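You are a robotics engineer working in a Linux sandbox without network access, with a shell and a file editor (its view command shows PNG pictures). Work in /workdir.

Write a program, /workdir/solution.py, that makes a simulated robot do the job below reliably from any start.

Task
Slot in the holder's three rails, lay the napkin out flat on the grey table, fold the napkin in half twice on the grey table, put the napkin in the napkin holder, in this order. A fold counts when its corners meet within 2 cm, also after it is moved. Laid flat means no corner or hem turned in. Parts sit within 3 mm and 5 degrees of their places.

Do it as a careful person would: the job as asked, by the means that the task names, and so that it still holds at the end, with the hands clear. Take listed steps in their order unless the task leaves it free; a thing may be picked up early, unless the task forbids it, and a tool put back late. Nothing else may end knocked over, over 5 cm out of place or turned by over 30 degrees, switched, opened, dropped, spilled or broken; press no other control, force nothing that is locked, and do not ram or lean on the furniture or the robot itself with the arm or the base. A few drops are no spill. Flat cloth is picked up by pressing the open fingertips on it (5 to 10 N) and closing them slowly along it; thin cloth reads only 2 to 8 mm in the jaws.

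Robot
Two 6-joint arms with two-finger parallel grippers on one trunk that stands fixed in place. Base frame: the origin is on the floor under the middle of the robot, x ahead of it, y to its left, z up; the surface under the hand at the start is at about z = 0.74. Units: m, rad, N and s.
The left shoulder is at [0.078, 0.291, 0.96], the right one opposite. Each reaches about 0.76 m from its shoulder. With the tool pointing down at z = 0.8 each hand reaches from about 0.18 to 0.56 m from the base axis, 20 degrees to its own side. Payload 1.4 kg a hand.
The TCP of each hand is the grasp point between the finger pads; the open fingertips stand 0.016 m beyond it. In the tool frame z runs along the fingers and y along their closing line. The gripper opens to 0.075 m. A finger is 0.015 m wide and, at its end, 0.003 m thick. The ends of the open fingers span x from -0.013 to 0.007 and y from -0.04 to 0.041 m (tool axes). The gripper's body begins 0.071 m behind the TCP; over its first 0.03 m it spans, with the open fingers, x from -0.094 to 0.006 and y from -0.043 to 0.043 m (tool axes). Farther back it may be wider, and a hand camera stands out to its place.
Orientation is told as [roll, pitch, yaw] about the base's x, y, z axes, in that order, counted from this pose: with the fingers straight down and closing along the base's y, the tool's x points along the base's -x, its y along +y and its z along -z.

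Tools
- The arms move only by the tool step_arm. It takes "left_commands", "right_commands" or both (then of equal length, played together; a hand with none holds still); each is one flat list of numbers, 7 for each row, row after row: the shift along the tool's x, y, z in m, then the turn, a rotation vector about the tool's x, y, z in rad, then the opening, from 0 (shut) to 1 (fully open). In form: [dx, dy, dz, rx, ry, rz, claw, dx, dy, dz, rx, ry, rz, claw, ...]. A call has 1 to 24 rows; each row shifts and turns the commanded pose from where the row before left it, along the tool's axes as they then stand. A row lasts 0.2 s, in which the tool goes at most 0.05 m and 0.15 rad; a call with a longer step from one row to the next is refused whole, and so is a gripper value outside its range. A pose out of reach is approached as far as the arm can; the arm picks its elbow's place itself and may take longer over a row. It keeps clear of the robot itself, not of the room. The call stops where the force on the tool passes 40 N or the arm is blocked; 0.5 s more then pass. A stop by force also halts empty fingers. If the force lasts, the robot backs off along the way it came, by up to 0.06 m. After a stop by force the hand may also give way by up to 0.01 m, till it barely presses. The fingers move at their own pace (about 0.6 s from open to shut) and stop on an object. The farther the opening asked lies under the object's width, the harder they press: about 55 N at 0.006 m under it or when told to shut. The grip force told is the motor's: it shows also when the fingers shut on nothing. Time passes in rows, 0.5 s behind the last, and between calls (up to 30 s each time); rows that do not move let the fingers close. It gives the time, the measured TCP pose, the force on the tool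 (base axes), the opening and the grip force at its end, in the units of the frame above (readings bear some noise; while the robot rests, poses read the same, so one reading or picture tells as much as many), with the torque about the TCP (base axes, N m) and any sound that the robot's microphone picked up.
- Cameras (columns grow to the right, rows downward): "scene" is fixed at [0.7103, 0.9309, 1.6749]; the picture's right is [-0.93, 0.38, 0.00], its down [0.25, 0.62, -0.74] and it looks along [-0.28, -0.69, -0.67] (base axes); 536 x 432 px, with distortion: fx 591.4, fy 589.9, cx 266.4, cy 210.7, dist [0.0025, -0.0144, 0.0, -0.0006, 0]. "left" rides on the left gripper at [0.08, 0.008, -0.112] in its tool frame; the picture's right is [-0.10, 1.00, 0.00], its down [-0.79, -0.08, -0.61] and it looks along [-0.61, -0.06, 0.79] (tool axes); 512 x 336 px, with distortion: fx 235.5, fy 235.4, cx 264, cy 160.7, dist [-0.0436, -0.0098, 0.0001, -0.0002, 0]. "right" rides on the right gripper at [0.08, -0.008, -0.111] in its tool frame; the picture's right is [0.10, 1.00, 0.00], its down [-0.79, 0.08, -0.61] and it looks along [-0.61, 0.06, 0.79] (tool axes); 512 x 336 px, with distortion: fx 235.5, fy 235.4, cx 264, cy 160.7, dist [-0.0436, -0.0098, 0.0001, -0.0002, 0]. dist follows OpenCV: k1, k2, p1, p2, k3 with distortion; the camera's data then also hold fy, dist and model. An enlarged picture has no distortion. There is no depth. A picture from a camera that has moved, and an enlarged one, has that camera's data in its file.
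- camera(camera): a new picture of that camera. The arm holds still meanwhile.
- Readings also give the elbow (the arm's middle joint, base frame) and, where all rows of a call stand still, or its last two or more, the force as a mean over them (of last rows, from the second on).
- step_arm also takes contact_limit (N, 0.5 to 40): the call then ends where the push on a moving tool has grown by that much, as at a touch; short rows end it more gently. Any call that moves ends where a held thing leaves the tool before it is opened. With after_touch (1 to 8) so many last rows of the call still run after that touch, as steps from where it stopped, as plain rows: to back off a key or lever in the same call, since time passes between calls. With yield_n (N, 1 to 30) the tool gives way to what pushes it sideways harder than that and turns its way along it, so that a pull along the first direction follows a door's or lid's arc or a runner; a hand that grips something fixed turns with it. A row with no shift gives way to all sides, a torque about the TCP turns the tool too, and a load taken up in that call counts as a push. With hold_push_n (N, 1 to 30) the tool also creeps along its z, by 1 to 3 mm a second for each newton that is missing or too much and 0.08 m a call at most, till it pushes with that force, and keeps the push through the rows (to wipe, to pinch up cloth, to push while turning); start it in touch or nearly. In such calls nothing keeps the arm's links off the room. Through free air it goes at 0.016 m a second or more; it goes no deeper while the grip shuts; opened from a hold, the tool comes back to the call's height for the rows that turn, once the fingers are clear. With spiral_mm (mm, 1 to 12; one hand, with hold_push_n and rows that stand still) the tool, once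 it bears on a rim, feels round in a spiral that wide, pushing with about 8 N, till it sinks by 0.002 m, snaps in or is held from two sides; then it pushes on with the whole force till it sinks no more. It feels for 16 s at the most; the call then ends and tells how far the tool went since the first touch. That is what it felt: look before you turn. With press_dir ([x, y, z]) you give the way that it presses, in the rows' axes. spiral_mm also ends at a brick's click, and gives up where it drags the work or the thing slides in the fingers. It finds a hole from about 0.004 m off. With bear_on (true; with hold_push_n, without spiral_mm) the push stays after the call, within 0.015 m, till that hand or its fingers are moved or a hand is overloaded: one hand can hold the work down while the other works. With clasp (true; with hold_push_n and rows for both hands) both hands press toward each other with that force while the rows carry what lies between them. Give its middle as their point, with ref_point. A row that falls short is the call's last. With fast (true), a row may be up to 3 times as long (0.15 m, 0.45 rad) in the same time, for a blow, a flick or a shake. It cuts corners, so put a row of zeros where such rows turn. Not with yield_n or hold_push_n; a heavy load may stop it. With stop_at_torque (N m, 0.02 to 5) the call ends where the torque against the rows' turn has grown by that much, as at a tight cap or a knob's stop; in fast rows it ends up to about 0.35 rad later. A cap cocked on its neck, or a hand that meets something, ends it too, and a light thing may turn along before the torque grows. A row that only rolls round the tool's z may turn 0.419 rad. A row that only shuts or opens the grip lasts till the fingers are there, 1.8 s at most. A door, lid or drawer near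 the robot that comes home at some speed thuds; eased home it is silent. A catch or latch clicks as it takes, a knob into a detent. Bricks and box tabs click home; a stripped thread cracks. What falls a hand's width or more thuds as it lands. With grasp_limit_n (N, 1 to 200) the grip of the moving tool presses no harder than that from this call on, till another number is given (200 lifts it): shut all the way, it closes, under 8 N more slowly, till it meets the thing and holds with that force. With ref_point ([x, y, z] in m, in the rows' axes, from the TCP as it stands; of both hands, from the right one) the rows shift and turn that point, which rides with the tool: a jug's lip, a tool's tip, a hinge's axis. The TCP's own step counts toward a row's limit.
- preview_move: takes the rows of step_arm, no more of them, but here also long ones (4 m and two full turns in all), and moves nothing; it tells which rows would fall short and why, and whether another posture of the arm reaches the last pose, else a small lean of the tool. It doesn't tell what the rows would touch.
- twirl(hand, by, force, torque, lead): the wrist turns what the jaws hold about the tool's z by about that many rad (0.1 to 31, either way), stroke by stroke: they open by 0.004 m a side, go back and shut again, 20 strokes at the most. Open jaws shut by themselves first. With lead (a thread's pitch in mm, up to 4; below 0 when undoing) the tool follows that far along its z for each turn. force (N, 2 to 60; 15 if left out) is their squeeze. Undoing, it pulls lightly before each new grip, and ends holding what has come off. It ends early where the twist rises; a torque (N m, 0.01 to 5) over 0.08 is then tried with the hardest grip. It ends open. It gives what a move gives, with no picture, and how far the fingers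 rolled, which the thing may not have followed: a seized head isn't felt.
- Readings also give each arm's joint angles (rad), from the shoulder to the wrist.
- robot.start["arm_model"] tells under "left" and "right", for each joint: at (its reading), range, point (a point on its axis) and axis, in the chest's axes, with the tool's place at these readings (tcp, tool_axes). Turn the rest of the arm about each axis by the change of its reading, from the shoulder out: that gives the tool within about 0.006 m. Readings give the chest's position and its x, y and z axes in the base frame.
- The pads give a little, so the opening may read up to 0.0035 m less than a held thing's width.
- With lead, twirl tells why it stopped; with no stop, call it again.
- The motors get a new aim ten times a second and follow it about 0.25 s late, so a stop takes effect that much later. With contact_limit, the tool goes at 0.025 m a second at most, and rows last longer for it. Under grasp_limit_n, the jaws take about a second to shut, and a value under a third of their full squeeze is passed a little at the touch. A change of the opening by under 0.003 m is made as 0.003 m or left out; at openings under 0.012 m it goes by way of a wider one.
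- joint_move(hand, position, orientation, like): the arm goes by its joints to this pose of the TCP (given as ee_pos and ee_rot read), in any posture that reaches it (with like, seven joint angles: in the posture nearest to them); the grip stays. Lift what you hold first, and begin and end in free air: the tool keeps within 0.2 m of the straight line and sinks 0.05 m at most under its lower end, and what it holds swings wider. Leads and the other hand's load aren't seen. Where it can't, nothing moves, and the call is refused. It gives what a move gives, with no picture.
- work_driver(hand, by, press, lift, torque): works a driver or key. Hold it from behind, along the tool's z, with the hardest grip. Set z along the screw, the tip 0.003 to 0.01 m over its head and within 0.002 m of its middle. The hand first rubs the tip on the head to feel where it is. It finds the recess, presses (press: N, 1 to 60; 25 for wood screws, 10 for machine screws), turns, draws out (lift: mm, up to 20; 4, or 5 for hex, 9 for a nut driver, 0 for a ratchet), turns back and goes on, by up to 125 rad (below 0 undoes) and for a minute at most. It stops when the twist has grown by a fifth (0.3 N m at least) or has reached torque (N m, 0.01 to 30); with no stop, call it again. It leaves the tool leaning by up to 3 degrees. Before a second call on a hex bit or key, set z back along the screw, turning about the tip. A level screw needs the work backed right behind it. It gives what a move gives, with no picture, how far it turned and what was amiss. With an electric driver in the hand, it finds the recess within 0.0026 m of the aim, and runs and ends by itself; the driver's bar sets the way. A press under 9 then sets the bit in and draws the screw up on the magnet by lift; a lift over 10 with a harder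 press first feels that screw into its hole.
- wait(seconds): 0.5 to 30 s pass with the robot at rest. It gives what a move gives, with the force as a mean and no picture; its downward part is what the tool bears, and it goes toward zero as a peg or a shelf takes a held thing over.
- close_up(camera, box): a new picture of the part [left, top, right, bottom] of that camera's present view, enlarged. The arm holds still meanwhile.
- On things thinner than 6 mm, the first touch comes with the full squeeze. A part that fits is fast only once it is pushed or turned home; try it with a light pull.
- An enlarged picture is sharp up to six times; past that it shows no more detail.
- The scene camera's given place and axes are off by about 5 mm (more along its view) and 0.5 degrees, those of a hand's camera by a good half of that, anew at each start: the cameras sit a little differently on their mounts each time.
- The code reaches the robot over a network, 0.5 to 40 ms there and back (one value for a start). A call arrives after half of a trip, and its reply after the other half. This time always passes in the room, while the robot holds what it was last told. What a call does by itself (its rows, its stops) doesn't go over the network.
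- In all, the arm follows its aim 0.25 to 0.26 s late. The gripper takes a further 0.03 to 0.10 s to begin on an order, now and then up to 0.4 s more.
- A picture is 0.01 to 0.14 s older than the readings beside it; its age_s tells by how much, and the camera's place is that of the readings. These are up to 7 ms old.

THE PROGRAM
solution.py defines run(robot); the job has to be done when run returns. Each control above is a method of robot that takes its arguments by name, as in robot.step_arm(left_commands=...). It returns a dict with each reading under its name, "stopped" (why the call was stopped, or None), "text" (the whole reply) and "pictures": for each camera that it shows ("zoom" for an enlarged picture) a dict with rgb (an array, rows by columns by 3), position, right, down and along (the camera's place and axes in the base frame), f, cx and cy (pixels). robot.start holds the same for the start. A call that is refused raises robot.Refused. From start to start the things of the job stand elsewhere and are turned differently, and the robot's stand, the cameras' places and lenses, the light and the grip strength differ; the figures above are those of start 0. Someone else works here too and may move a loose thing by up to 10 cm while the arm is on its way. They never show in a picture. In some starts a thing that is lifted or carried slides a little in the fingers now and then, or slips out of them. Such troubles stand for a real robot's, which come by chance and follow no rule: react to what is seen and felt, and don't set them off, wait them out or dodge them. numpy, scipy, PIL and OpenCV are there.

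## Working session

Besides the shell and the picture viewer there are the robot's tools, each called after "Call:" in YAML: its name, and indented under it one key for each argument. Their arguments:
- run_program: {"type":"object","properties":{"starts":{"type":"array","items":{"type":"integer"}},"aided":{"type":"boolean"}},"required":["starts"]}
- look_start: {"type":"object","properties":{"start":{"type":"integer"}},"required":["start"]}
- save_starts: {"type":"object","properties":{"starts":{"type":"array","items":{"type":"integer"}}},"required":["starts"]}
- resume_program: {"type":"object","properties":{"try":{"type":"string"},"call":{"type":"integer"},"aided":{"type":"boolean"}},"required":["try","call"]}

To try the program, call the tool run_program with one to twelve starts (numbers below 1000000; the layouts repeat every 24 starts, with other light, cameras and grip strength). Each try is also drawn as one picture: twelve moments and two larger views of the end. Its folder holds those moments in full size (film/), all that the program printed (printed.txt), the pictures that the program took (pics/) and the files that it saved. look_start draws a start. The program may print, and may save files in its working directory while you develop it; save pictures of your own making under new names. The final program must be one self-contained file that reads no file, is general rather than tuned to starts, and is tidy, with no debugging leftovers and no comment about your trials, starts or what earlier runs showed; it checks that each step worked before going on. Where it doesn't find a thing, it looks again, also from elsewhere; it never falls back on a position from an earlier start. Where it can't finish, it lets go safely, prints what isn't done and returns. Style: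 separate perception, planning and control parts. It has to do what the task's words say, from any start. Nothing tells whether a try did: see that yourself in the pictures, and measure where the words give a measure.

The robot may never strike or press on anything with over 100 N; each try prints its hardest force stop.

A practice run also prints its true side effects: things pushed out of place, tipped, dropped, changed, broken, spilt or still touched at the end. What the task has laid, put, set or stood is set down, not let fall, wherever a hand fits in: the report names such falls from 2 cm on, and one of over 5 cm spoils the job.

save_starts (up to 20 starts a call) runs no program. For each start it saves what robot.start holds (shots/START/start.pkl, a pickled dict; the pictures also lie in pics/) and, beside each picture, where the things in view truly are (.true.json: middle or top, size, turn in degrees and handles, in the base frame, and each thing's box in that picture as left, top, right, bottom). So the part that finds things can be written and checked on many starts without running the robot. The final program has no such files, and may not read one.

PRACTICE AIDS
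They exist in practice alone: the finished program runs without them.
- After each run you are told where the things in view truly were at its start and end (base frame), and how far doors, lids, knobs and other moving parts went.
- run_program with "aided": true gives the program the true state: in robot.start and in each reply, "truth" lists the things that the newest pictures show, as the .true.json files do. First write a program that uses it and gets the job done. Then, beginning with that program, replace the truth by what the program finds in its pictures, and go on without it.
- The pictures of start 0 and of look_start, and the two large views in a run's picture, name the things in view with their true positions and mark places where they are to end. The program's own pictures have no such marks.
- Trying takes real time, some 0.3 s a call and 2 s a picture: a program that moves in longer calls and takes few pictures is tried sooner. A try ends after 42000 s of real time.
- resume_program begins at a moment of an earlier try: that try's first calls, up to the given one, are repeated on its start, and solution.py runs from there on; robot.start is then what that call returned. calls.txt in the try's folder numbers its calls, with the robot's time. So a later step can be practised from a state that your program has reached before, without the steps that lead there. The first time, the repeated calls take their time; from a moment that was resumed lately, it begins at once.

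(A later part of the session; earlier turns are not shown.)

```bash
cd /workdir && ls && wc -l parts/* && cat build.py && cat parts/p90* 
```

```text
an1.py
an10.py
an11.py
an12.py
an13.py
an14.py
an15.py
an16.py
an2.py
an3.py
an4.py
an5.py
an6.py
an7.py
an8.py
an9.py
av.py
big.py
build.py
coll.pkl
crop.py
ds.py
ds1.log
ds1.pkl
ds2.pkl
dv.py
e.py
e1.py
e2.py
e3.py
ed.py
err.pkl
err2.pkl
exp.py
exp_comb.py
exp_full.py
exp_turn.py
expc.py
f1.py
f10.py
f11.py
f2.py
f3.py
f4.py
f5.py
f6.py
f7.py
f8.py
f9.py
f9b.py
fc.py
fl.sh
ft.py
fz.py
g1.py
gr.py
grid.py
gs.py
hm.py
hv.py
lg.sh
lib.py
ly.py
lying.pkl
mock.py
mock2.py
mt.py
none.py
parts
parts_039
parts_043
parts_049
parts_050
parts_061
parts_072
parts_076
parts_078
parts_082
parts_090
parts_094
parts_101
parts_102
parts_104
parts_110
parts_111
parts_113
parts_114
parts_117
parts_118
parts_122
parts_123
parts_126
parts_127
parts_129
pics
pin.py
plan.py
pv.py
q1.py
q2.py
q3.py
q4.py
rt.py
runs
rv.py
sheet.py
shots
skew.pkl
solution.py
st.py
start0
sv.py
t1.py
t10.py
t100.py
t101.py
t102.py
t103.py
t104.py
t105.py
t106.py
t107.py
t108.py
t11.py
t12.py
t13.py
t14.py
t15.py
t16.py
t17.py
t18.py
t19.py
t2.py
t20.py
t21.py
t22.py
t23.py
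t24.py
t25.py
t26.py
t27.py
t28.py
t29.py
t3.py
t30.py
t31.py
t32.py
t33.py
t4.py
t40.py
t41.py
t42.py
t43.py
t44.py
t45.py
t46.py
t47.py
t48.py
t49.py
t5.py
t51.py
t52.py
t53.py
t54.py
t6.py
t60.py
t61.py
t62.py
t63.py
t64.py
t65.py
t66.py
t67.py
t68.py
t69.py
t7.py
t70.py
t71.py
t72.py
t73.py
t74.py
t75.py
t76.py
t77.py
t78.py
t79.py
t8.py
t80.py
t81.py
t82.py
t83.py
t84.py
t85.py
t86.py
t87.py
t88.py
t89.py
t9.py
t90.py
t92.py
t93.py
t94.py
t95.py
t96.py
t97.py
t98.py
t99.py
tl.sh
ua.py
ub.py
ul.py
uv.py
v.py
view
zc.py
    18 parts/base0.py
    93 parts/dev.py
    37 parts/p00_head.py
    66 parts/p05_dev.py
    95 parts/p10_geometry.py
   188 parts/p20_view.py
   103 parts/p22_holder.py
    93 parts/p24_calibration.py
   116 parts/p26_rails.py
   114 parts/p30_napkin.py
    90 parts/p32_sheet.py
    65 parts/p34_hems.py
   108 parts/p40_kin.py
   132 parts/p42_poses.py
   307 parts/p44_grips.py
   115 parts/p45_folds.py
   103 parts/p46_slots.py
   246 parts/p60_control.py
   221 parts/p70_job.py
   162 parts/p72_cloth.py
   295 parts/p74_spread.py
   246 parts/p76_rails.py
   358 parts/p78_fold.py
    53 parts/p90_run.py
  3424 total
import sys,glob,re
src=''.join(open(f).read() for f in sorted(glob.glob('/workdir/parts/p[0-9]*.py')))
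if len(sys.argv)>1 and sys.argv[1]!='final':
    for a in sys.argv[1:]: src+='\n'+open(a).read()
else:
    src=''.join(l for l in src.splitlines(True) if not l.rstrip().endswith('#DEV'))
open('/workdir/solution.py','w').write(src); compile(src,'solution.py','exec'); print(len(src.splitlines()),'lines')


# =============================================================================
# The job: from start to end
# =============================================================================

def stow_napkin(bench):
    """Lays the napkin flat, folds it twice and puts it in the holder. Starts over, while there is time, where a step goes wrong."""
    spreader, folder, misses = Spreader(bench), Folder(bench), 0
    for _ in range(20):
        try:
            sheet = folder.halve(spreader.lay_flat(folder.open_corners, anew=misses == 2))
            misses = 0 if sheet else misses % 2 + 1
            log('FOLD1', bool(sheet)); sheet and checkpoint(bench, f'half_{DEV["calls"]}')  #DEV
            sheet = sheet and folder.quarter(sheet)
            if not misses: log('FOLD2', bool(sheet)); checkpoint(bench, f'quarter_{DEV["calls"]}', frame=sheet and (sheet.frame.p, sheet.frame.R))  #DEV
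            if sheet and folder.put_in_holder(sheet):
                return
            if sheet: log('PUT False')  #DEV
        except (ValueError, IndexError) as trouble:
            import traceback; log('ERROR', traceback.format_exc())  #DEV
            print(f"The napkin could not be made out ({trouble}); starting over with it.")
        folder.hands.put_down()
    raise Halt("the folds did not come out true")


def stand_clear(bench):
    """Lowers what a hand still holds to the table, lets go of it, and takes both hands out of the way."""
    ClothHands(bench).put_down()
    bench.rest(bench.arms)


def run(robot):
    robot = Counted(robot); DEV['limit'] = 3000; DEV['truth'] = robot.start.get('truth')  #DEV
    bench, undone = Bench(robot), "the rails and the napkin"
    try:
        bench.find_holder()
        fitter = RailFitter(bench)
        fitter.fit_all()
        checkpoint(bench, 'rails')  #DEV
        undone = "folding the napkin and putting it in the holder"
        stow_napkin(bench)
        undone = "the rails"
        if fitter.inspect(needed=1):
            raise Halt("a rail no longer shows in its slot")
        log('DONE')  #DEV
    except KeyboardInterrupt: return log('watchdog')  #DEV
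    except (Halt, robot.Refused) as trouble:
        log('HALT', trouble)  #DEV
        print(f"Not done: {undone}, as {trouble}.")
    else:
        print("Done: the rails are slotted in and the folded napkin lies in the holder.")
    stand_clear(bench)
```

```bash
cd /workdir && cat parts/p78*
```

```text
class Folder:
    """Folds the napkin in half twice, and puts it in the holder. Each step gives the sheet that it leaves, or None."""

    RIDGE_OPENING, INSET, ALLOWANCE = 0.045, 0.018, 0.002
    TWO_LAYERS, BUNCH = 0.00185, 0.004

    def __init__(self, bench):
        self.bench, self.rig, self.hands = bench, bench.rig, ClothHands(bench)
        self.crease, self.holds, self.open_corners = None, {}, []
        self.tilts = {self.rig.left: 0.002, self.rig.right: -0.02}

    def find_corner(self, arm, sheet, corner, hover, z=TABLE_Z + 0.001):
        """The frame of one of the sheet's corners, as the camera sees it from close by. None if it is not there."""
        self.bench.travel({arm: hover}, JAW_TRAVEL)
        DEV['tag'] = 'corner'  #DEV
        points = sheet.outline_in(Sight(self.rig.look(arm.name), z))
        points = points[np.linalg.norm(points - sheet.at(*corner), axis=1) < 0.1]
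        seen = sheet.fitted(points, 1e-4) if len(points) > 70 else None
        if seen: log('  corner', arm.name, corner, len(points), ((seen.at(*corner) - sheet.at(*corner)) @ sheet.frame.R * 1000).round(1), round(seen.frame.yaw - sheet.frame.yaw, 3))  #DEV
        if seen is None or np.linalg.norm((points - seen.at(*corner))[:, :2], axis=1).min() > 0.015:
            return None
        return Pose(seen.at(*corner), seen.frame.R)

    def corner_gap(self, camera, frame, side=1, reach=0.08):
        """How far apart the layers' corners show at the open corner in this frame, which points to -x and to this side along y.

        Corners that don't show are taken to lie only just near enough."""
        DEV['tag'] = 'w-gap'  #DEV
        view = self.rig.look(camera) if camera in HANDS else self.rig.zoom(frame.p, 0.17)
        outer, corners = outer_corner(view, frame, side, 0.003, reach), None
        if outer is not None:
            corner = frame @ flat_pose(outer, side * 0.75 * np.pi)
            DEV['tag'] = 's-gap'  #DEV
            corners = layer_corners(self.rig.zoom(corner @ [-0.014, 0.0, 0.0], 0.05, camera, view) if camera in HANDS else view, corner)
        c = corners_true(); c = c if c is None else c[np.linalg.norm(c - frame.p, axis=1) < .14]; log('GAP', 'f' if camera == 'scene' else 'l' if reach > .09 else 'm', 99 if corners is None else round(1000 * widest_gap(corners)), 'true', 0 if c is None or not len(c) else round(1000 * widest_gap(c)))  #DEV
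        return CORNERS_NEAR - 0.001 if corners is None else widest_gap(corners)

    def slide_to(self, sheet, place, then=None):
        """Slides the quarter to a place, and then on by a shift, in one stroke. Tells whether a hand could."""
        spots = [sheet.at(-0.25, 0.25), sheet.frame.p] + [sheet.at(u, v) for u in (-0.4, 0.4) for v in (-0.4, 0.4)]
        motion, edge = place @ sheet.frame.inverse(), self.bench.holder.p[0] - TABLE_BEFORE
        return self.hands.slide([spot for spot in spots if (motion @ spot)[0] > edge + 0.06], motion, then)

    def comb_corner(self, sheet):
        """Slides the quarter's open corner out over the table's edge and back, which opens it where it is tucked under."""
        sheet = self.bench.see_sheet(sheet.frame, QUARTERED)
        if sheet is None or sheet.half.max() > 1.25 * QUARTERED[0]:
            return None
        yaw = sheet.frame.yaw + np.clip(wrap(-2.0 - sheet.frame.yaw), -1.6, 1.6)
        out, back = flat_pose(self.bench.holder.p + [0.052 - TABLE_BEFORE, -0.33, 0.0], yaw), 0.15 * direction(-0.15)
        return Sheet(out.shifted(back), QUARTERED) if self.slide_to(sheet, out, back) else sheet

    def bring_to(self, sheet, place):
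        """Slides the quarter to a place. Where that rolls its last crease under, it draws it back a little.

        The cloth may turn less than the hand, and its four sides look alike: it is taken to have turned by about two thirds."""
        expected, unrolled = sheet.frame, False
        for slack in np.linspace(1.0, 2.0, 6):
            sheet = self.bench.see_sheet(expected, QUARTERED)
            if sheet is None or sheet.half.max() > 1.25 * QUARTERED[0]:
                return None
            self.open_corners, turn = [sheet.at(1, -1)], wrap(place.yaw - sheet.frame.yaw)
            if sheet.half[0] < QUARTERED[0] - 0.009 and not unrolled:
                step, place, unrolled = sheet.frame @ Pose(0.06 * AHEAD), place @ Pose(0.02 * AHEAD), True
            elif norm(sheet.frame.p - place.p) > 0.02 + 0.015 * slack or abs(turn) > 0.15 * slack:
                step = flat_pose(place.p, sheet.frame.yaw + np.clip(1.2 * turn, -1.3, 1.3))
            else:
                return Sheet(sheet.frame, QUARTERED)
            if not self.slide_to(sheet, step):
                return None
            expected = Pose(step.p, sheet.frame.toward(step, 0.65).R)
        return None

    def find_middle(self, arm, sheet, pose):
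        """Where the middle line ends on this arm's side: it looks at both corners, with the hand standing as in pose.

        The sheet's x runs across the middle line; the arm is surer of the near corner. Gives None if it sees neither."""
        side = np.sign((sheet.frame.inverse() @ pose.p)[1])
        seen = self.bench.look_over(arm, sheet, tool_yaw(pose), TABLE_Z + 0.002)
        if seen is None:
            return None
        for run in (0.13, 0.1, 0.07, 0.04, 0.0):
            raised = carry_pose(pose @ FINGERTIP + (0.1 - 0.3 * run) * UP, tool_yaw(pose), np.clip(pose.R[:, 2] @ direction(tool_yaw(pose)), -0.3, 0.3))
            hovers = {end: arm.chain.solve(raised.shifted(end * run * sheet.frame.R[:, 0]))[0] for end in (-1, 1)}
            if all(arm.chain.off_stand(q) > 0.035 for q in hovers.values()):
                break
        corners = {end: self.find_corner(arm, seen, (end, side), arm.chain.forward(q)) for end, q in hovers.items()}
        found = {end: corner.p - end * HALF_SIDE * seen.frame.R[:, 0] for end, corner in corners.items() if corner is not None}
        return np.average(list(found.values()), axis=0, weights=[3 - end for end in found]) if found else None

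    def lay(self, crease):
        """Lifts the pinched line and draws it down to its place. If the corners then lie near each other, the right hand lets go.

        Tells whether they do, and the left hand keeps the crease."""
        rig, right = self.rig, self.rig.right
        paths = [crease.path(arm) for arm in self.bench.arms]
        for speed, *parts in zip((0.02, 0.015), *paths):
            rig.move(*[dict(zip(self.bench.arms, map(Way, poses))) for poses in zip(*parts)], speed=speed)
            if len(self.hands.holding()) < 2:
                return False
        rig.settle(self.bench.arms, 0.003)
        zoom(rig, 'z-laid', crease.end @ [0.08, 0, 0]); log('  widths', [a.width for a in self.bench.arms])  #DEV
        if any(self.corner_gap("scene", crease.end @ flat_pose([HALF_SIDE, -side * HALF_SIDE, 0.0], np.pi), side) > CORNERS_NEAR for side in (-1, 1)):
            return False
        rig.move({right: Way(opening=0.018)}, *[{right: Way(crease.station(right, *where))} for where in
                                                ((-0.007, 0.012), (-0.025, 0.02, 0.2), (-0.02, 0.08, 0.1))], speed=0.012)
        return bool(self.hands.holding())

    def ridge_pose(self, arm, sheet):
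        """The pinch at this arm's end of the middle line, or None. It allows for the hand's giving way as it presses."""
        bench, inset = self.bench, -self.INSET * arm.side * sheet.frame.R[:, 1]
        outside = pinch_pose(arm, sheet.at(0, arm.side) + inset, heading(inset), 0.0, bench.holder)[0]
        bench.rest([] if self.hands.holding() else [self.rig.other(arm)])
        middle = None if outside is None else self.find_middle(arm, sheet, outside)
        if middle is None:
            return None
        return pinch_pose(arm, middle + inset + self.ALLOWANCE * sheet.frame.R[:, 0], sheet.frame.yaw - np.pi / 2, 0.0, bench.holder, 0.25 - 0.05 * arm.side)[0]

    def pinch_ridge(self, sheet):
        """Pinches up both ends of the middle line. Tells whether both hands hold it in a single pleat."""
        for _ in range(3):
            poses = {arm: self.ridge_pose(arm, sheet) for arm in self.bench.arms if arm not in self.hands.holding()}
            log('FOLD', {a.name: p and (p @ FINGERTIP).round(3).tolist() + [round(tool_yaw(p), 2), round(float(np.arccos(-p.R[2, 2])), 2), round(self.tilts[a], 3)] for a, p in poses.items()})  #DEV
            if None in poses.values():
                break
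            self.bench.travel({arm: hovering(pose) for arm, pose in poses.items()}, self.RIDGE_OPENING)
            for arm in self.hands.pinch({arm: tilted(pose, self.tilts[arm]) for arm, pose in poses.items()}, self.RIDGE_OPENING, within=0.0025, apart=0.007):
                self.tilts[arm] += np.clip(4 * self.hands.drifts.get(arm, 0.0), -0.015, 0.015)
            for arm in [arm for arm in self.hands.holding() if arm.width > self.BUNCH]:
                self.hands.unpinch([arm], self.RIDGE_OPENING)
            if len(self.hands.holding()) == 2:
                return True
        for arm in self.hands.holding():
            self.hands.unpinch([arm], self.RIDGE_OPENING)
        return False

    def halve(self, sheet):
        """Pinches up the middle line, lifts that, and lays both halves down behind it."""
        self.open_corners = []
        if not self.pinch_ridge(sheet):
            return None
        zoom(self.rig, 'z-pinched', sheet.frame.p)  #DEV
        half = Sheet(half_place(self.bench.holder), HALVED)
        self.crease, self.open_corners = CreasePoses(*self.bench.arms, half.frame), [half.at(-1, 1), half.at(1, 1)]
        return half if self.lay(self.crease) else None

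    def hand_over(self, sheet, crease):
        """The left hand lays its end of the crease on a finger of the right one, which runs up to that end and takes it.

        Gives the frame of the sheet's near open corner as each arm has it. None if the hand is empty or the corner doesn't show."""
        rig, (left, right) = self.rig, self.bench.arms
        own = Pose(sheet.at(-1, 1), sheet.frame.R)

        def under(x, back=0.0, z=0.008, opening=0.04):
            return own @ HemPoses.holding([x, HemPoses.HOLD[1] - back, z], 0.0, opening).turned(3 * (x - 0.035) * UP, [x, HemPoses.HOLD[1], z])

        rig.go(left, crease.station(left, 0.002, 0.035, -0.4), speed=0.012, settle=0.004)
        self.bench.travel({right: under(0.085, 0.06, 0.05)}, 0.04)
        DEV['tag'] = 'before'; rig.look('right'); hem_shot(rig, {left: own}, 'before')  #DEV
        rig.go(right, under(0.08, 0.04), speed=0.02, settle=0.003)
        rig.go(right, under(0.08), speed=0.012, free=False)
        rig.move({left: Way(crease.station(left, 0.0, 0.028, -0.3))}, {left: Way(opening=0.018)},
                 *[{left: Way(crease.station(left, *where, -0.4).shifted(-out * own.R[:, 0]))} for out, *where in
                   ((0.0, -0.004, 0.028), (0.0, -0.018, 0.034), (0.03, -0.015, 0.08), (0.03, 0.06, 0.09))], speed=0.012, free=False)
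        rig.go(right, under(HemPoses.HOLD[0]), speed=0.012, free=False, settle=0.004)
        DEV['tag'] = 'trace'  #DEV
        end = outer_corner(rig.look("right"), own @ Pose(-HALF_SIDE * LEFT), -1, 0.018, 0.06)
        end = -0.012 if end is None else np.clip(end[0], -0.03, 0.01)
        log('  depth right', end)  #DEV
        x = HemPoses.HOLD[0] + min(end, 0.0)
        rig.move({right: Way(under(x))}, {right: Way(under(x, opening=0.0), 0.0)}, {right: Way()}, speed=0.009, free=False)
        self.holds[right] = np.array([x - end, 0.03, 0.0])
        if not self.hands.holding():
            return None
        corner = self.find_corner(left, sheet, (-1, 1), own @ carry_pose([0.02, -0.03, 0.08], -0.9), TABLE_Z + 0.002)
        if corner is None:
            return None
        return {left: self.feel_table(Pose(at_height(corner.p, TABLE_Z), own.R)), right: own @ Pose(end * AHEAD)}

    def feel_table(self, frame):
        """This frame of the open corner, at the height at which the left hand's lower finger meets the table before it."""
        arm = self.rig.left
        high, low, down = (frame @ HemPoses.tracing([-0.03, -0.05, z], 0.25) for z in (0.06, 0.015, 0.0))
        self.rig.move({arm: Way(high, JAW_TRAVEL)}, {arm: Way(low)}, speed=0.02, settle=0.003)
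        self.hands.touch_down({arm: down})
        height = (arm.pose @ down.inverse() @ frame @ [-0.03, -0.05, 0.0])[2] - TABLE_Z
        log('  FELT', round(height * 1000, 1))  #DEV
        self.rig.go(arm, low, speed=0.02)
        return frame.shifted(np.clip(height, -0.01, 0.012) * UP)

    def take_hem(self, frames, aside=0.009):
        """Lifts the end of the crease, and takes the hem's corner with the left hand. Tells whether both hands hold both layers.

        The left finger goes under the hem no farther aside than this from the right hand."""
        rig, (left, right), grip = self.rig, self.bench.arms, HemPoses.GRIP
        entry = min(-0.122, (frames[left].inverse() @ frames[right] @ HemPoses.HOLD)[1] + aside)
        clear = next((roll for roll in (0.4, 0.5, 0.6) if can_hold(left, frames[left] @ HemPoses.tracing([-0.026, entry, 0.014], roll))), 0.7)
        log('  ROLL', clear, round(entry * 1000), frames[left].p)  #DEV

        def tracing(tip, roll=0.0, opening=JAW_TRAVEL):
            return {left: Way(frames[left] @ HemPoses.tracing(tip, roll, opening), opening)}

        def lifting(height, raised):
            return {right: Way(frames[right] @ HemPoses.holding([self.holds[right][0], HemPoses.HOLD[1] + 0.004, height], raised))}

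        rig.move(tracing([-0.025, -0.05, 0.06], 0.3) | lifting(0.05, 1.0), tracing([-0.022, entry + 0.004, 0.03], clear),
                 tracing([-0.02, entry, 0.014], clear), speed=0.02, settle=0.003)
        hem_shot(rig, frames, 'ready'); rig.look('left')  #DEV
        rig.move(tracing([0.03, entry, 0.012], 0.35), tracing([0.032, -0.085, 0.013], 0.2), tracing(grip) | lifting(0.03, 0.6), speed=0.012, free=False)
        hem_shot(rig, frames, 'at')  #DEV
        seen = outer_corner(rig.look("left"), frames[left], 1, 0.022, 0.03)
        log('  held', None if seen is None else (seen[:2] * 1000).round())  #DEV
        self.holds[left] = at_height(grip if seen is None else grip - 0.4 * (seen + seen[1] * AHEAD), 0.0)
        rig.move(tracing(grip + 0.003 * UP, 0.0, 0.0), {left: Way()}, speed=0.009, free=False)
        hem_shot(rig, frames, 'aside')  #DEV
        return self.holds_hem()

    def holds_hem(self):
        """Whether the right hand holds the crease, and the left one two flat layers."""
        left, right = self.bench.arms
        return len(self.hands.holding()) == 2 and np.clip(self.TWO_LAYERS, right.width - 0.00025, right.width + 0.00005) < left.width < self.BUNCH

    def follow(self, turn, stations, speed):
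        """Takes the held hem through these stations. Tells whether both hands keep it."""
        self.rig.move(*[{arm: Way(turn.pose(arm, *station)) for arm in self.bench.arms} for station in stations], speed=speed, free=False)
        hem_shot(self.rig, turn.corners, f'at{stations[-1][1]}')  #DEV
        return self.holds_hem()

    def hang(self, turn, stations):
        """Lifts the sheet by the held hem, and levels that till the sheet hangs straight. Tells whether both hands keep it."""
        for _ in range(4):
            if not self.follow(turn, stations, 0.02):
                return False
            self.rig.settle(self.bench.arms, 0.003)
            low = outer_corner(self.rig.look("right"), turn.corners[self.rig.right] @ Pose(-0.09 * AHEAD), -1, 0.03, 0.1)
            log('  hang', low, turn.slope)  #DEV
            if low is None or abs(low[1]) < 0.012:
                break
            turn.slope, stations = turn.slope - 0.55 * low[1], stations[-1:]
        return True

    def trail(self, turn):
        """Hangs the sheet up and lays its free half down, over again till that half's corners lie near each other. Tells whether they do."""
        stations = HemTurn.RISE
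        for within in np.linspace(0.012, CORNERS_NEAR, 5):
            if not self.hang(turn, stations) or not self.follow(turn, HemTurn.TRAIL, 0.015):
                return False
            if self.corner_gap("left", turn.corners[self.rig.left], reach=0.1) < within:
                return True
            stations = HemTurn.RISE_AGAIN
        return False

    def aim(self, turn, reach):
        """Aims each hand at the corner that it sees under its own, within this reach of its place."""
        turn.aim({arm: outer_corner(self.rig.look(arm.name), turn.corners[arm], arm.side, 0.002, reach, slants)
                  for arm, slants in zip(self.bench.arms, ((0.35, 2.8), (0.8,)))})

    def release(self, turn, arm):
        """Opens a hand on the landed hem, and draws it out sideways."""
        self.rig.go(arm, turn.leaving(arm, 0.0, JAW_TRAVEL), JAW_TRAVEL, speed=0.009, free=False)
        self.rig.go(arm, turn.leaving(arm, 0.06, 0.04), 0.04, speed=0.012, free=False)
        self.hands.withdraw([arm])

    def land(self, turn):
        """Lays the held hem on the lower one, and lets go of it. Tells whether the corners then lie near each other."""
        left, right = self.bench.arms
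        for reach, station in ((0.1, HemTurn.OVER), (0.045, HemTurn.LANDED)):
            self.aim(turn, reach)
            self.follow(turn, [station], 0.012)
        self.rig.settle(self.bench.arms, 0.003)
        hem_shot(self.rig, turn.corners, 'land')  #DEV
        self.release(turn, left)
        hem_shot(self.rig, turn.corners, 'left')  #DEV
        self.release(turn, right)
        self.bench.rest([right])
        corner = turn.corners[left]
        self.open_corners = [corner.p]
        self.bench.travel({left: view_pose(left, corner @ [0.033, -0.033, 0.0], -1.0, 0.3, 0.3) or left.goal}, JAW_TRAVEL)
        return self.corner_gap("left", corner) < CORNERS_NEAR

    def quarter(self, sheet):
        """Brings the near end of the halved napkin onto the far one. The quarter's x points from its last crease to its hems."""
        frames = self.hand_over(sheet, self.crease)
        if frames is None or not any(self.take_hem(frames, aside) for aside in (0.009, 0.0)):
            return None
        turn = HemTurn(frames, self.holds)
        return self.comb_corner(Sheet(turn.place, QUARTERED)) if self.trail(turn) and self.land(turn) else None

    def scoop(self, crease):
        """Takes a crease, whose x points into the cloth, by its faces with the left hand. Tells whether that holds it.

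        One finger rests on the table like a dustpan, and the right hand slides the napkin up it. That rolls the crease over,
        so the finger runs along under it before the jaws shut."""
        rig, (left, right), inward, press = self.rig, self.bench.arms, crease.R[:, 0], -6.0 * UP

        def pan(y, z, opening=0.04, x=-0.011):
            return crease @ scoop_pose([x, y, z], 0.0, np.pi, opening)

        end = pinch_pose(right, crease @ [0.04, 0.02, 0.0], crease.yaw + np.pi, 1.1, self.bench.holder, 0.4)[0]
        if end is None:
            return False
        begin = end.shifted(0.04 * inward)
        self.bench.travel({left: pan(0.04, 0.07, x=-0.025), right: hovering(begin)}, 0.04)
        rig.move({left: Way(pan(0.04, 0.012)), right: Way(begin.shifted(0.015 * UP), 0.06)}, speed=0.025, settle=0.003)
        self.hands.rock(self.hands.touch_down({right: begin}))
        rig.go(left, pan(0.04, -0.004), push=-4.0 * UP, speed=0.006, free=False)
        rig.go(right, right.goal.shifted(-0.05 * inward), push=press, speed=0.008, free=False)
        rig.move({left: Way(pan(0.04, 0.01)), right: Way(right.pose, push=press)}, {left: Way(pan(-0.025, 0.01))}, speed=0.009, free=False)
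        DEV['tag'] = 'under'; rig.look("left"); hem_shot(rig, {left: crease}, 'under')  #DEV
        rig.move({left: Way(pan(0.0, 0.01))}, {left: Way(pan(0.0, 0.012, 0.0), 0.0)}, {left: Way()}, speed=0.009, free=False)
        log('  scooped', left.width)  #DEV
        self.hands.withdraw([right] if self.hands.holding() else [left, right])
        return bool(self.hands.holding())

    def tow_in(self, arm):
        """Draws the held crease over the right rail, and lays it down before the left one."""
        inside = self.bench.holder @ flat_pose([0.0, 0.0, BASE_TOP], -np.pi / 2)

        def station(x, z, lean, opening=0.0):
            return {arm: Way(inside @ scoop_pose([x, -0.009, z], 0.0, np.pi, opening, lean), opening)}

        self.rig.move(station(0.2, 0.066, 0.85), speed=0.015); zoom(self.rig, 'z-tow', inside @ [.25, 0, 0])  #DEV
        self.rig.move(station(0.2, 0.066, 0.85), station(0.11, 0.066, 0.7), station(0.05, 0.06, 0.6), station(-0.04, 0.028, 0.6),
                      station(-0.052, 0.014, 0.55), speed=0.015, settle=0.003)
        zoom(self.rig, 'z-laid', inside.p)  #DEV
        self.rig.move(station(-0.068, 0.014, 0.3, 0.03), station(-0.085, 0.028, 0.1, 0.04), station(-0.085, 0.08, 0.1, 0.04), speed=0.012, free=False)

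    def check_inside(self, arm):
        """The quarter, if it lies neatly between the rails; else None."""
        self.bench.look_at_holder(arm)
        inside = self.bench.holder @ flat_pose([0.0, 0.0, BASE_TOP], -np.pi / 2)
        zoom(self.rig, 'z-inside', inside.p, .15)  #DEV
        sheet = self.bench.check_quarter(arm, inside, (0.3, 0.0), CORNERS_MEET)
        if sheet is None or np.abs(inside.inverse() @ sheet.frame.p)[:2].max() > 0.035 or self.bench.hides_corner(arm, sheet, sheet.frame.R[:, 1]):
            log('STEP', DEBUG.pop('step', None))  #DEV
            return None
        log('STEP', DEBUG.pop('step', None))  #DEV
        return sheet

    def put_in_holder(self, sheet):
        """Turns the quarter's last crease to the holder and, if its corners meet, scoops it up and draws it in."""
        bench, (left, right) = self.bench, self.bench.arms
        for _ in range(4):
            bench.look_at_holder(left)
            beside = flat_pose(bench.holder @ [-0.015, -0.35, 0.0], bench.holder.yaw - 1.5)
            sheet = self.bring_to(sheet, beside)
            sheet = sheet and bench.check_quarter(right, sheet.frame, (0.8, 0.3), CORNERS_MEET)
            if sheet is None:
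                return None
            bench.hides_corner(right, sheet, -sheet.frame.R[:, 0]); log('STEP', DEBUG.pop('step', None))  #DEV
            bench.rest([right])
            seen = bench.look_over(left, Sheet(sheet.frame, QUARTERED), -0.7, TABLE_Z + 0.008)
            if seen is not None and self.scoop(flat_pose(seen.at(-1, 0), seen.frame.yaw)):
                self.tow_in(left)
                return self.check_inside(left)
        return None
```

```bash
cd /workdir && cat parts/p72* && cat parts/p00* && cat parts/p05* && cat none.py
```

```text
# =============================================================================
# The job: handling cloth
# =============================================================================

def tilted(pose, angle):
    """The pose with one finger lowered and the other raised."""
    return pose.turned(angle * unit(np.cross(pose.R[:, 1], UP)), pose @ FINGERTIP)


class ClothHands:
    """Pinches, lifts and lays the napkin."""

    PRESS = 8.0
    HOLDS = 0.0006

    def __init__(self, bench):
        self.bench, self.rig, self.drifts = bench, bench.rig, {}

    def holding(self):
        return [arm for arm in self.bench.arms if arm.opening == 0 and arm.width > self.HOLDS]

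    def touch_down(self, poses):
        """Lowers the fingertips from just over the table onto it. Gives the poses at the height where they stand."""
        for depth in (0.006, 0.014):
            down = {arm: Way(pose.shifted(-depth * UP)) for arm, pose in poses.items()
                    if depth < 0.01 or arm.miss[2] > -0.003}
            if down and not self.rig.move(down, speed=0.006, free=False):
                break
        for arm in poses:
            arm.stay()
        return {arm: tip_pose(arm.tip, pose.R) for arm, pose in poses.items()}

    def rock(self, standing, on_table=()):
        """Presses the standing fingertips down, and rocks them till both bear."""
        self.rig.move(*[{arm: Way(tilted(pose, 0.01 * part), push=-self.PRESS * UP) for arm, pose in standing.items()}
                        for part in (1.0, 1.1, -1.0, -1.1, 0.0, 0.1)], speed=0.05, free=False)
        for arm in standing:
            log('  pressed', arm.name, ((arm.tip - standing[arm] @ FINGERTIP) * 1000).round(1), 'tilt %.1f' % np.degrees(arm.pose.R[2, 1]))  #DEV
            if arm in on_table:
                self.bench.calibration.add_touch(arm, TABLE_Z + 0.001)
            arm.stay()
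            arm.lead[:3] = 0.0

    def pinch(self, poses, opening, on_table=(), within=np.inf, apart=0.0):
        """Presses the open fingertips on the cloth, within so much of their places, and shuts them. Gives the arms that hold none.

        With apart, each hand first draws away from the other by so much and shuts more slowly, for one ridge to rise between them.
        drifts then tells how far each hand was drawn toward the finger that bore harder."""
        rig = self.rig
        if not rig.move({arm: Way(pose.shifted(0.015 * UP), opening) for arm, pose in poses.items()}, speed=0.025, settle=0.002):
            self.withdraw(poses)
            return list(poses)
        standing = self.touch_down(poses)
        slips = {arm: at_height(standing[arm].p - pose.p, 0.0) for arm, pose in poses.items()}
        log('  slips', {a.name: (s @ poses[a].R[:, 1] * 1000).round(1) for a, s in slips.items()})  #DEV
        if any(abs(slips[arm] @ pose.R[:, 1]) > within for arm, pose in poses.items()):
            rig.move({arm: Way(arm.goal.shifted(0.012 * UP)) for arm in poses}, speed=0.012)
            rig.move({arm: Way(pose.shifted(0.015 * UP - slips[arm])) for arm, pose in poses.items()}, speed=0.025, settle=0.002)
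            standing = self.touch_down({arm: pose.shifted(-slips[arm]) for arm, pose in poses.items()})
            log('  slips', {a.name: ((standing[a].p - p.p) @ p.R[:, 1] * 1000).round(1) for a, p in poses.items()})  #DEV
        self.rock(standing, on_table)
        if apart:
            rig.move({arm: Way(arm.goal.shifted(apart * direction(heading(arm.tip - rig.other(arm).tip))), push=-0.9 * self.PRESS * UP)
                      for arm in poses}, speed=0.003, free=False)
        ends, tips = {arm: arm.goal for arm in poses}, {arm: arm.tip for arm in poses}
        for press in self.PRESS * np.array([0.9, 0.4, 0.1, -0.1]):
            done = rig.move({arm: Way(end, 0.0, -press * UP) for arm, end in ends.items()},
                            *[{arm: Way(push=-(press - less) * UP) for arm in poses} for less in (0.4, 0.8)],
                            speed=0.0045 if apart else 0.009, free=False)
            if done and all(arm.squeeze > 30 or arm.width < self.HOLDS for arm in poses):
                break
        self.drifts = {arm: (arm.tip - tip) @ arm.pose.R[:, 1] for arm, tip in tips.items()}
        rig.move({arm: Way(arm.goal.shifted(0.012 * UP)) for arm in poses}, speed=0.012)
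        peep(rig, 'shut', poses)  #DEV
        log('  widths', {a.name: a.width for a in poses}, opening, 'drifts', [round(1000 * float(d), 1) for d in self.drifts.values()])  #DEV
        return [arm for arm in poses if arm not in self.holding()]

    def unpinch(self, arms, opening):
        """Undoes a pinch: the fingertips press the cloth flat again as they open."""
        self.rig.move({arm: Way(arm.goal.shifted(-0.012 * UP), push=-4.0 * UP) for arm in arms},
                      {arm: Way(opening=opening, push=-4.2 * UP) for arm in arms}, speed=0.009, free=False)
        self.withdraw(arms)

    def withdraw(self, arms):
        for arm in arms:
            arm.stay()
        self.rig.move({arm: Way(arm.goal.shifted(0.015 * UP)) for arm in arms},
                      {arm: Way(backed_off(arm.goal.shifted(0.04 * UP), 0.04)) for arm in arms}, speed=0.025)

    def let_go(self, arms, opening=0.04):
        self.rig.move({arm: Way(arm.goal.shifted(0.001 * UP), opening) for arm in arms},
                      *[{arm: Way(arm.goal.shifted(rise * UP)) for arm in arms} for rise in (0.002, 0.004)], speed=0.025)
        self.withdraw(arms)

    def put_down(self):
        """Lowers what the hands still hold to the table, and lets go of it."""
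        arms = self.holding()
        if arms:
            drop = min(arm.tip[2] - TABLE_Z - 0.01 - 0.02 * abs(arm.pose.R[2, 1]) for arm in arms)
            low = {arm: arm.goal.shifted(-drop * UP) for arm in arms}
            self.rig.move({arm: Way(pose) for arm, pose in low.items()}, speed=0.015, free=False)
            self.rig.move({arm: Way(opening=0.04) for arm in arms}, {arm: Way(backed_off(arm.goal, 0.07)) for arm in arms}, speed=0.015, free=False)

    def bear_on(self, poses):
        self.rig.move({arm: Way(pose.shifted(0.015 * UP)) for arm, pose in poses.items()}, speed=0.025, settle=0.003)
        self.rock(self.touch_down(poses))

    def press_along(self, *strokes):
        """Presses the open fingertips on the cloth, and takes it along through strokes, each a list of poses for each arm.

        The hands go from one stroke to the next in turn, so that one of them always holds the cloth down."""
        for number, paths in enumerate(strokes):
            firsts = {arm: poses[0] for arm, poses in paths.items()}
            if number == 0:
                self.bench.travel({arm: hovering(pose) for arm, pose in firsts.items()}, 0.06)
                self.bear_on(firsts)
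            else:
                for arm, pose in firsts.items():
                    self.rig.move({arm: Way(arm.goal.shifted(0.025 * UP))}, {arm: Way(pose.shifted(0.03 * UP))}, speed=0.025, free=False)
                    self.bear_on({arm: pose})
            slips = {arm: arm.tip - pose @ FINGERTIP for arm, pose in firsts.items()}
            self.rig.move(*[{arm: Way(pose.shifted(slips[arm]), push=-6.0 * UP) for arm, pose in zip(paths, poses)}
                            for poses in list(zip(*paths.values()))[1:]], speed=0.012, free=False)
            if len(paths) > 1: zoom(self.rig, 'z-comb', [.37, -.13, .74], .25)  #DEV
            if len(strokes) > 1 and number == 0 and 'release' in DEV: self.withdraw(paths); self.rig.robot.wait(seconds=2); zoom(self.rig, 'z-comb-free', [.37, -.13, .74], .25)  #DEV
        self.withdraw(strokes[-1])

    def slide(self, spots, motion, then=None):
        """Slides the cloth by a motion and then on by a shift, with one hand on one of these spots. Tells whether a hand could."""
        paths = plan_slide(self.bench.arms, spots, motion, self.bench.holder, then)
        log('SLIDE', paths and [(a.name, (p[0] @ FINGERTIP).round(3), (p[-1] @ FINGERTIP).round(3), round(motion.yaw, 2)) for a, p in paths.items()])  #DEV
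        if paths:
            self.bench.rest([arm for arm in self.bench.arms if arm not in paths])
            self.press_along(paths)
        return bool(paths)

    @staticmethod
    def abreast(yaws, middle, across, span, tilt=0.0):
        """The leg that holds the hands so far apart about a middle; across points to the left hand.

        tilt leans the fingers away from the robot. They lean toward each other as the span and the arms' reach need it."""
        leg = {}
        for arm, yaw in yaws.items():
            tip = middle + arm.side * span / 2 * across
            lean = np.clip(max(4 * (0.28 - span), 9 * (norm((tip - arm.chain.base)[:2]) - 0.485)), 0.0, 0.6)
            leg[arm] = Way(tip_pose(tip, rot(-tilt * across) @ tool_axes(yaw, -arm.side * lean * across)))
        return leg

    def stretch(self, yaws, middle, across, span, most):
        """Draws the hands apart till the cloth between them is taut. Gives that span."""
        left, right = self.rig.left, self.rig.right
        reached = (left.tip - right.tip) @ across
        while span < most and len(self.holding()) == 2:
            span, before = min(span + 0.015, most), reached
            self.rig.move(self.abreast(yaws, middle, across, span), speed=0.015, free=False)
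            reached = (left.tip - right.tip) @ across
            log(f'  stretch {span:.3f} reached {reached:.3f}', left.width, right.width)  #DEV
            if reached < span - 0.014 or reached < min(span - 0.006, before + 0.008):
                return reached - 0.004
        return span
"""Builds the napkin holder, spreads the napkin, folds it twice and puts it in the holder."""

import copy
import itertools

import cv2
import numpy as np
from scipy import ndimage, signal
from scipy.spatial.transform import Rotation

HANDS = ("left", "right")
PATIENCE = 5000.0
TABLE_Z, TABLE_BEFORE = 0.74, 0.29
NEAREST_X = 0.21
STAND_FRONT, STAND_Z, STAND_HALF = 0.16, 0.82, 0.03

# The holder, measured from the middle of its underside.
BASE_HALF, BASE_TOP = 0.127, 0.008
MIRROR_HALF = 0.104
POST_AT, POST_HALF, POST_TOP = 0.115, 0.010, 0.038
CHEEK_TOP = 0.0275
PEARL_Z, PEARL_RADIUS = 0.0445, 0.007
PEARLS = np.array([[x, y, PEARL_Z] for x in (-POST_AT, POST_AT) for y in (-POST_AT, POST_AT)])

RAIL_LENGTH, RAIL_WIDTH, RAIL_HEIGHT = 0.208, 0.012, 0.024
RAIL_HALF = np.array([RAIL_LENGTH, RAIL_WIDTH, RAIL_HEIGHT]) / 2
LYING_HALF = RAIL_HALF[[0, 2, 1]]
DEBUG = {}  #DEV

JAW_TRAVEL = 0.075
FINGERTIP = np.array([-0.003, 0.0, 0.016])
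FINGER_SHAPE = ((0.005, 0, 0.016), (0.005, 0.003, 0.016), (-0.010, 0, 0.016), (0.015, 0.016, -0.05),
                (0.017, 0.019, -0.069), (-0.05, 0, -0.069), (0.0, 0.019, -0.075))

NAPKIN_SIDE = 0.33
CORNERS_MEET, CORNERS_NEAR = 0.0175, 0.02
SPREAD, HALVED, QUARTERED = (NAPKIN_SIDE / np.array(parts) for parts in ((2, 2), (2, 4), (4, 4)))
import sys, os, time, pickle  #DEV
np.set_printoptions(precision=4, suppress=True, linewidth=190)  #DEV
DEV = dict(pics=[], t0=time.time(), file=None, truth=None, tag='')  #DEV
def log(*a):  #DEV
    if DEV['file'] is None: DEV['file'] = open('log.txt', 'a', buffering=1) if '/runs/' in os.getcwd() else sys.stdout  #DEV
    print(*a, file=DEV['file'])  #DEV
def record(rig, camera, picture, reply, view):  #DEV
    watch()  #DEV
    DEV['truth'] = reply.get('truth', DEV['truth']); n = len(DEV['pics']); DEV['pics'].append(n)  #DEV
    os.makedirs('rec', exist_ok=True)  #DEV
    pic = dict(picture); pic['rgb'] = cv2.imencode('.png', picture['rgb'][..., ::-1])[1]  #DEV
    pickle.dump(dict(pic=pic, cam=camera, tag=DEV['tag'], grey=rig.grey[camera], truth=reply.get('truth'), fingers=np.packbits(view.hidden), cal=(view.pose.p, view.pose.R), tools={h: (a.pose.p, a.pose.R) for h, a in rig.arms.items()}, qs={h: a.q for h, a in rig.arms.items()}, lead={h: a.lead for h, a in rig.arms.items()}, lag={h: a.aim_q - a.q for h, a in rig.arms.items()}, r={k: v for k, v in rig.reply.items() if k not in ('pictures', 'text', 'truth')}), open(f'rec/{n:03d}.pkl', 'wb'))  #DEV
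    log(f'  pic {n} {camera} {DEV["tag"]}')  #DEV
def trace(rig, chunks):  #DEV
    watch()  #DEV
    for l in rig.reply['text'].splitlines():  #DEV
        if not l.startswith(('left_', 'right_', 'time_s', 'chest', 'left joints allow', 'right joints allow', 'truth', 'stops so far')): log('    TEXT', l[:300])  #DEV
    for a, c in chunks.items(): log(f"    t={rig.reply['time_s']:.1f} real={time.time()-DEV['t0']:.0f} {a.name[0]} n={len(c)} tip={(a.tip*1000).round(1)} miss={(a.miss*1000).round(1)} rot={np.degrees(rotvec(a.goal.R@a.pose.R.T)).round(1)} lag={((a.aim_q-a.q)*1000).round(0)} F={rig.reply[a.name+'_wrist_force']} w={a.width} gf={a.squeeze} {rig.reply['stopped'] or ''}")  #DEV
def truth(name): return [t for t in DEV['truth'] if t['name'] == name]  #DEV
def start_number(): return int(os.getcwd().split('start')[-1].split('_')[0])  #DEV
DEV['limit'] = 1500  #DEV
def watch():  #DEV
    if '/runs/' in os.getcwd() and time.time() - DEV['t0'] > DEV['limit']: raise KeyboardInterrupt('watchdog')  #DEV
class Counted:  #DEV
    def __init__(s, robot, n=0): s.r = robot; s.start = robot.start; s.Refused = robot.Refused; DEV['calls'] = n  #DEV
    def __getattr__(s, k):  #DEV
        def f(**kw): r = getattr(s.r, k)(**kw); DEV['calls'] += 1; return r  #DEV
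        return f  #DEV
def checkpoint(b, name, **extra):  #DEV
    c = b.calibration; d = dict(start=b.rig.robot.start, calls=DEV['calls'], state=c.state, spread=c.spread, reply={k: v for k, v in b.rig.reply.items() if k != 'pictures'}, slotted=[(p.p, p.R) for p in b.slotted], extra=extra, arms={h: {k: getattr(a, k) for k in ('aim_q', 'goal_q', 'lead', 'push', 'opening', 'motors')} for h, a in b.rig.arms.items()})  #DEV
    pickle.dump(d, open(f'ck_{name}.pkl', 'wb')); log('CHECKPOINT', name, 'call', DEV['calls'])  #DEV
def restore(cls, robot, file):  #DEV
    DEV['t0'] = time.time(); d = pickle.load(open(file, 'rb')); r = Counted(robot, d['calls']); r.start = d['start']; b = cls(r)  #DEV
    b.calibration = c = Calibration(b.arms, Pose()); c.state, c.spread = d['state'], d['spread']; b.rig.read(d['reply']); b.slotted = [Pose(*p) for p in d['slotted']]  #DEV
    for h, a in b.rig.arms.items():  #DEV
        a.__dict__.update(d['arms'][h]); a.calibrate(c.state[c.part[a]][:6], c.state[c.part[a]][6:])  #DEV
    return b, d['extra']  #DEV
def napkin_truth(tag=''):  #DEV
    for t in (truth('napkin') if DEV['truth'] else [])[:1]:  #DEV
        oc = np.array(t['own_corners']); log('NAPKIN', tag, 'open', t['lies_open'], 'top', t['top_z'], (oc * 1000).round().astype(int).tolist(), 'sides', (np.linalg.norm(oc - np.roll(oc, 1, 0), axis=1) * 1000).round())  #DEV
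def rail_truth(rail, holder):  #DEV
    if not DEV['truth']: return  #DEV
    H = [t for t in truth('napkin holder') if 'centre' in t]; R = truth('rhinestone rail')  #DEV
    if not H or not R: return log('    truth: none')  #DEV
    H = flat_pose(at_height(H[0]['centre'], TABLE_Z), np.radians(H[0]['yaw'] + 90)); mine = holder.inverse() @ rail  #DEV
    t = min(R, key=lambda t: norm(H.inverse() @ t['centre'] - mine.p))  #DEV
    log('    truth: rail', ((H.inverse() @ t['centre']) * 1000).round(), 'yaw', t['yaw'], 'tilt', t['tilt'], t['foot_top_z'], 'believed', (mine.p * 1000).round(1), round(np.degrees(mine.yaw), 1), 'holder', H.p[:2], round(np.degrees(H.yaw)))  #DEV
def rails_truth():  #DEV
    H = [t for t in truth('napkin holder') if 'centre' in t] if DEV['truth'] else []  #DEV
    if not H: return None  #DEV
    H = flat_pose(at_height(H[0]['centre'], TABLE_Z), np.radians(H[0]['yaw'] + 90))  #DEV
    return [((H.inverse() @ t['centre']) * 1000).round().astype(int).tolist() + [t['tilt']] for t in truth('rhinestone rail')]  #DEV
def zoom(rig, tag, point, reach=.2): DEV['tag'] = tag; rig.zoom(np.array(point), reach); napkin_truth(tag)  #DEV
def corners_true(): t = truth('napkin') if DEV['truth'] else []; return np.array(t[0]['own_corners']) if t else None  #DEV
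def fold_truth(tag):  #DEV
    c = corners_true()  #DEV
    if c is not None: log(tag, 'xy gaps', np.sort(np.linalg.norm(c[:, None, :2] - c[None, :, :2], axis=-1)[np.triu_indices(4, 1)] * 1000).round())  #DEV
def peep(rig, tag, arms):  #DEV
    if DEV.get('peep') or not arms: DEV['tag'] = tag; [rig.look(c) for c in [a.name for a in arms] or ['scene']]  #DEV
def corner_ids(grips):  #DEV
    c = corners_true(); d = [np.linalg.norm((c - g.corner.point)[:, :2], axis=1) for g in grips] if c is not None else []  #DEV
    return ''.join(str(e.argmin()) if e.min() < .03 else 'abcd'[e.argmin()] if e.min() < .07 else '-' for e in d)  #DEV
def hold_hem(grips): return all(grip.at_corner and abs(wrap(tool_yaw(grip.pose) - heading(grip.hem), np.pi)) < 0.4 for grip in grips)  #DEV
def hem_shot(rig, frames, tag):  #DEV
    f = frames[rig.left]; zoom(rig, 'z-' + tag, f @ [.1, -.08, .03], .16); DEV['tag'] = tag  #DEV
    if corners_true() is not None: log('HEM', tag, rig.left.width, rig.right.width, (f.inverse() @ np.array([*corners_true(), rig.left.tip, rig.right.tip]) * 1000).round().astype(int).tolist())  #DEV
DEV['x']=1
```

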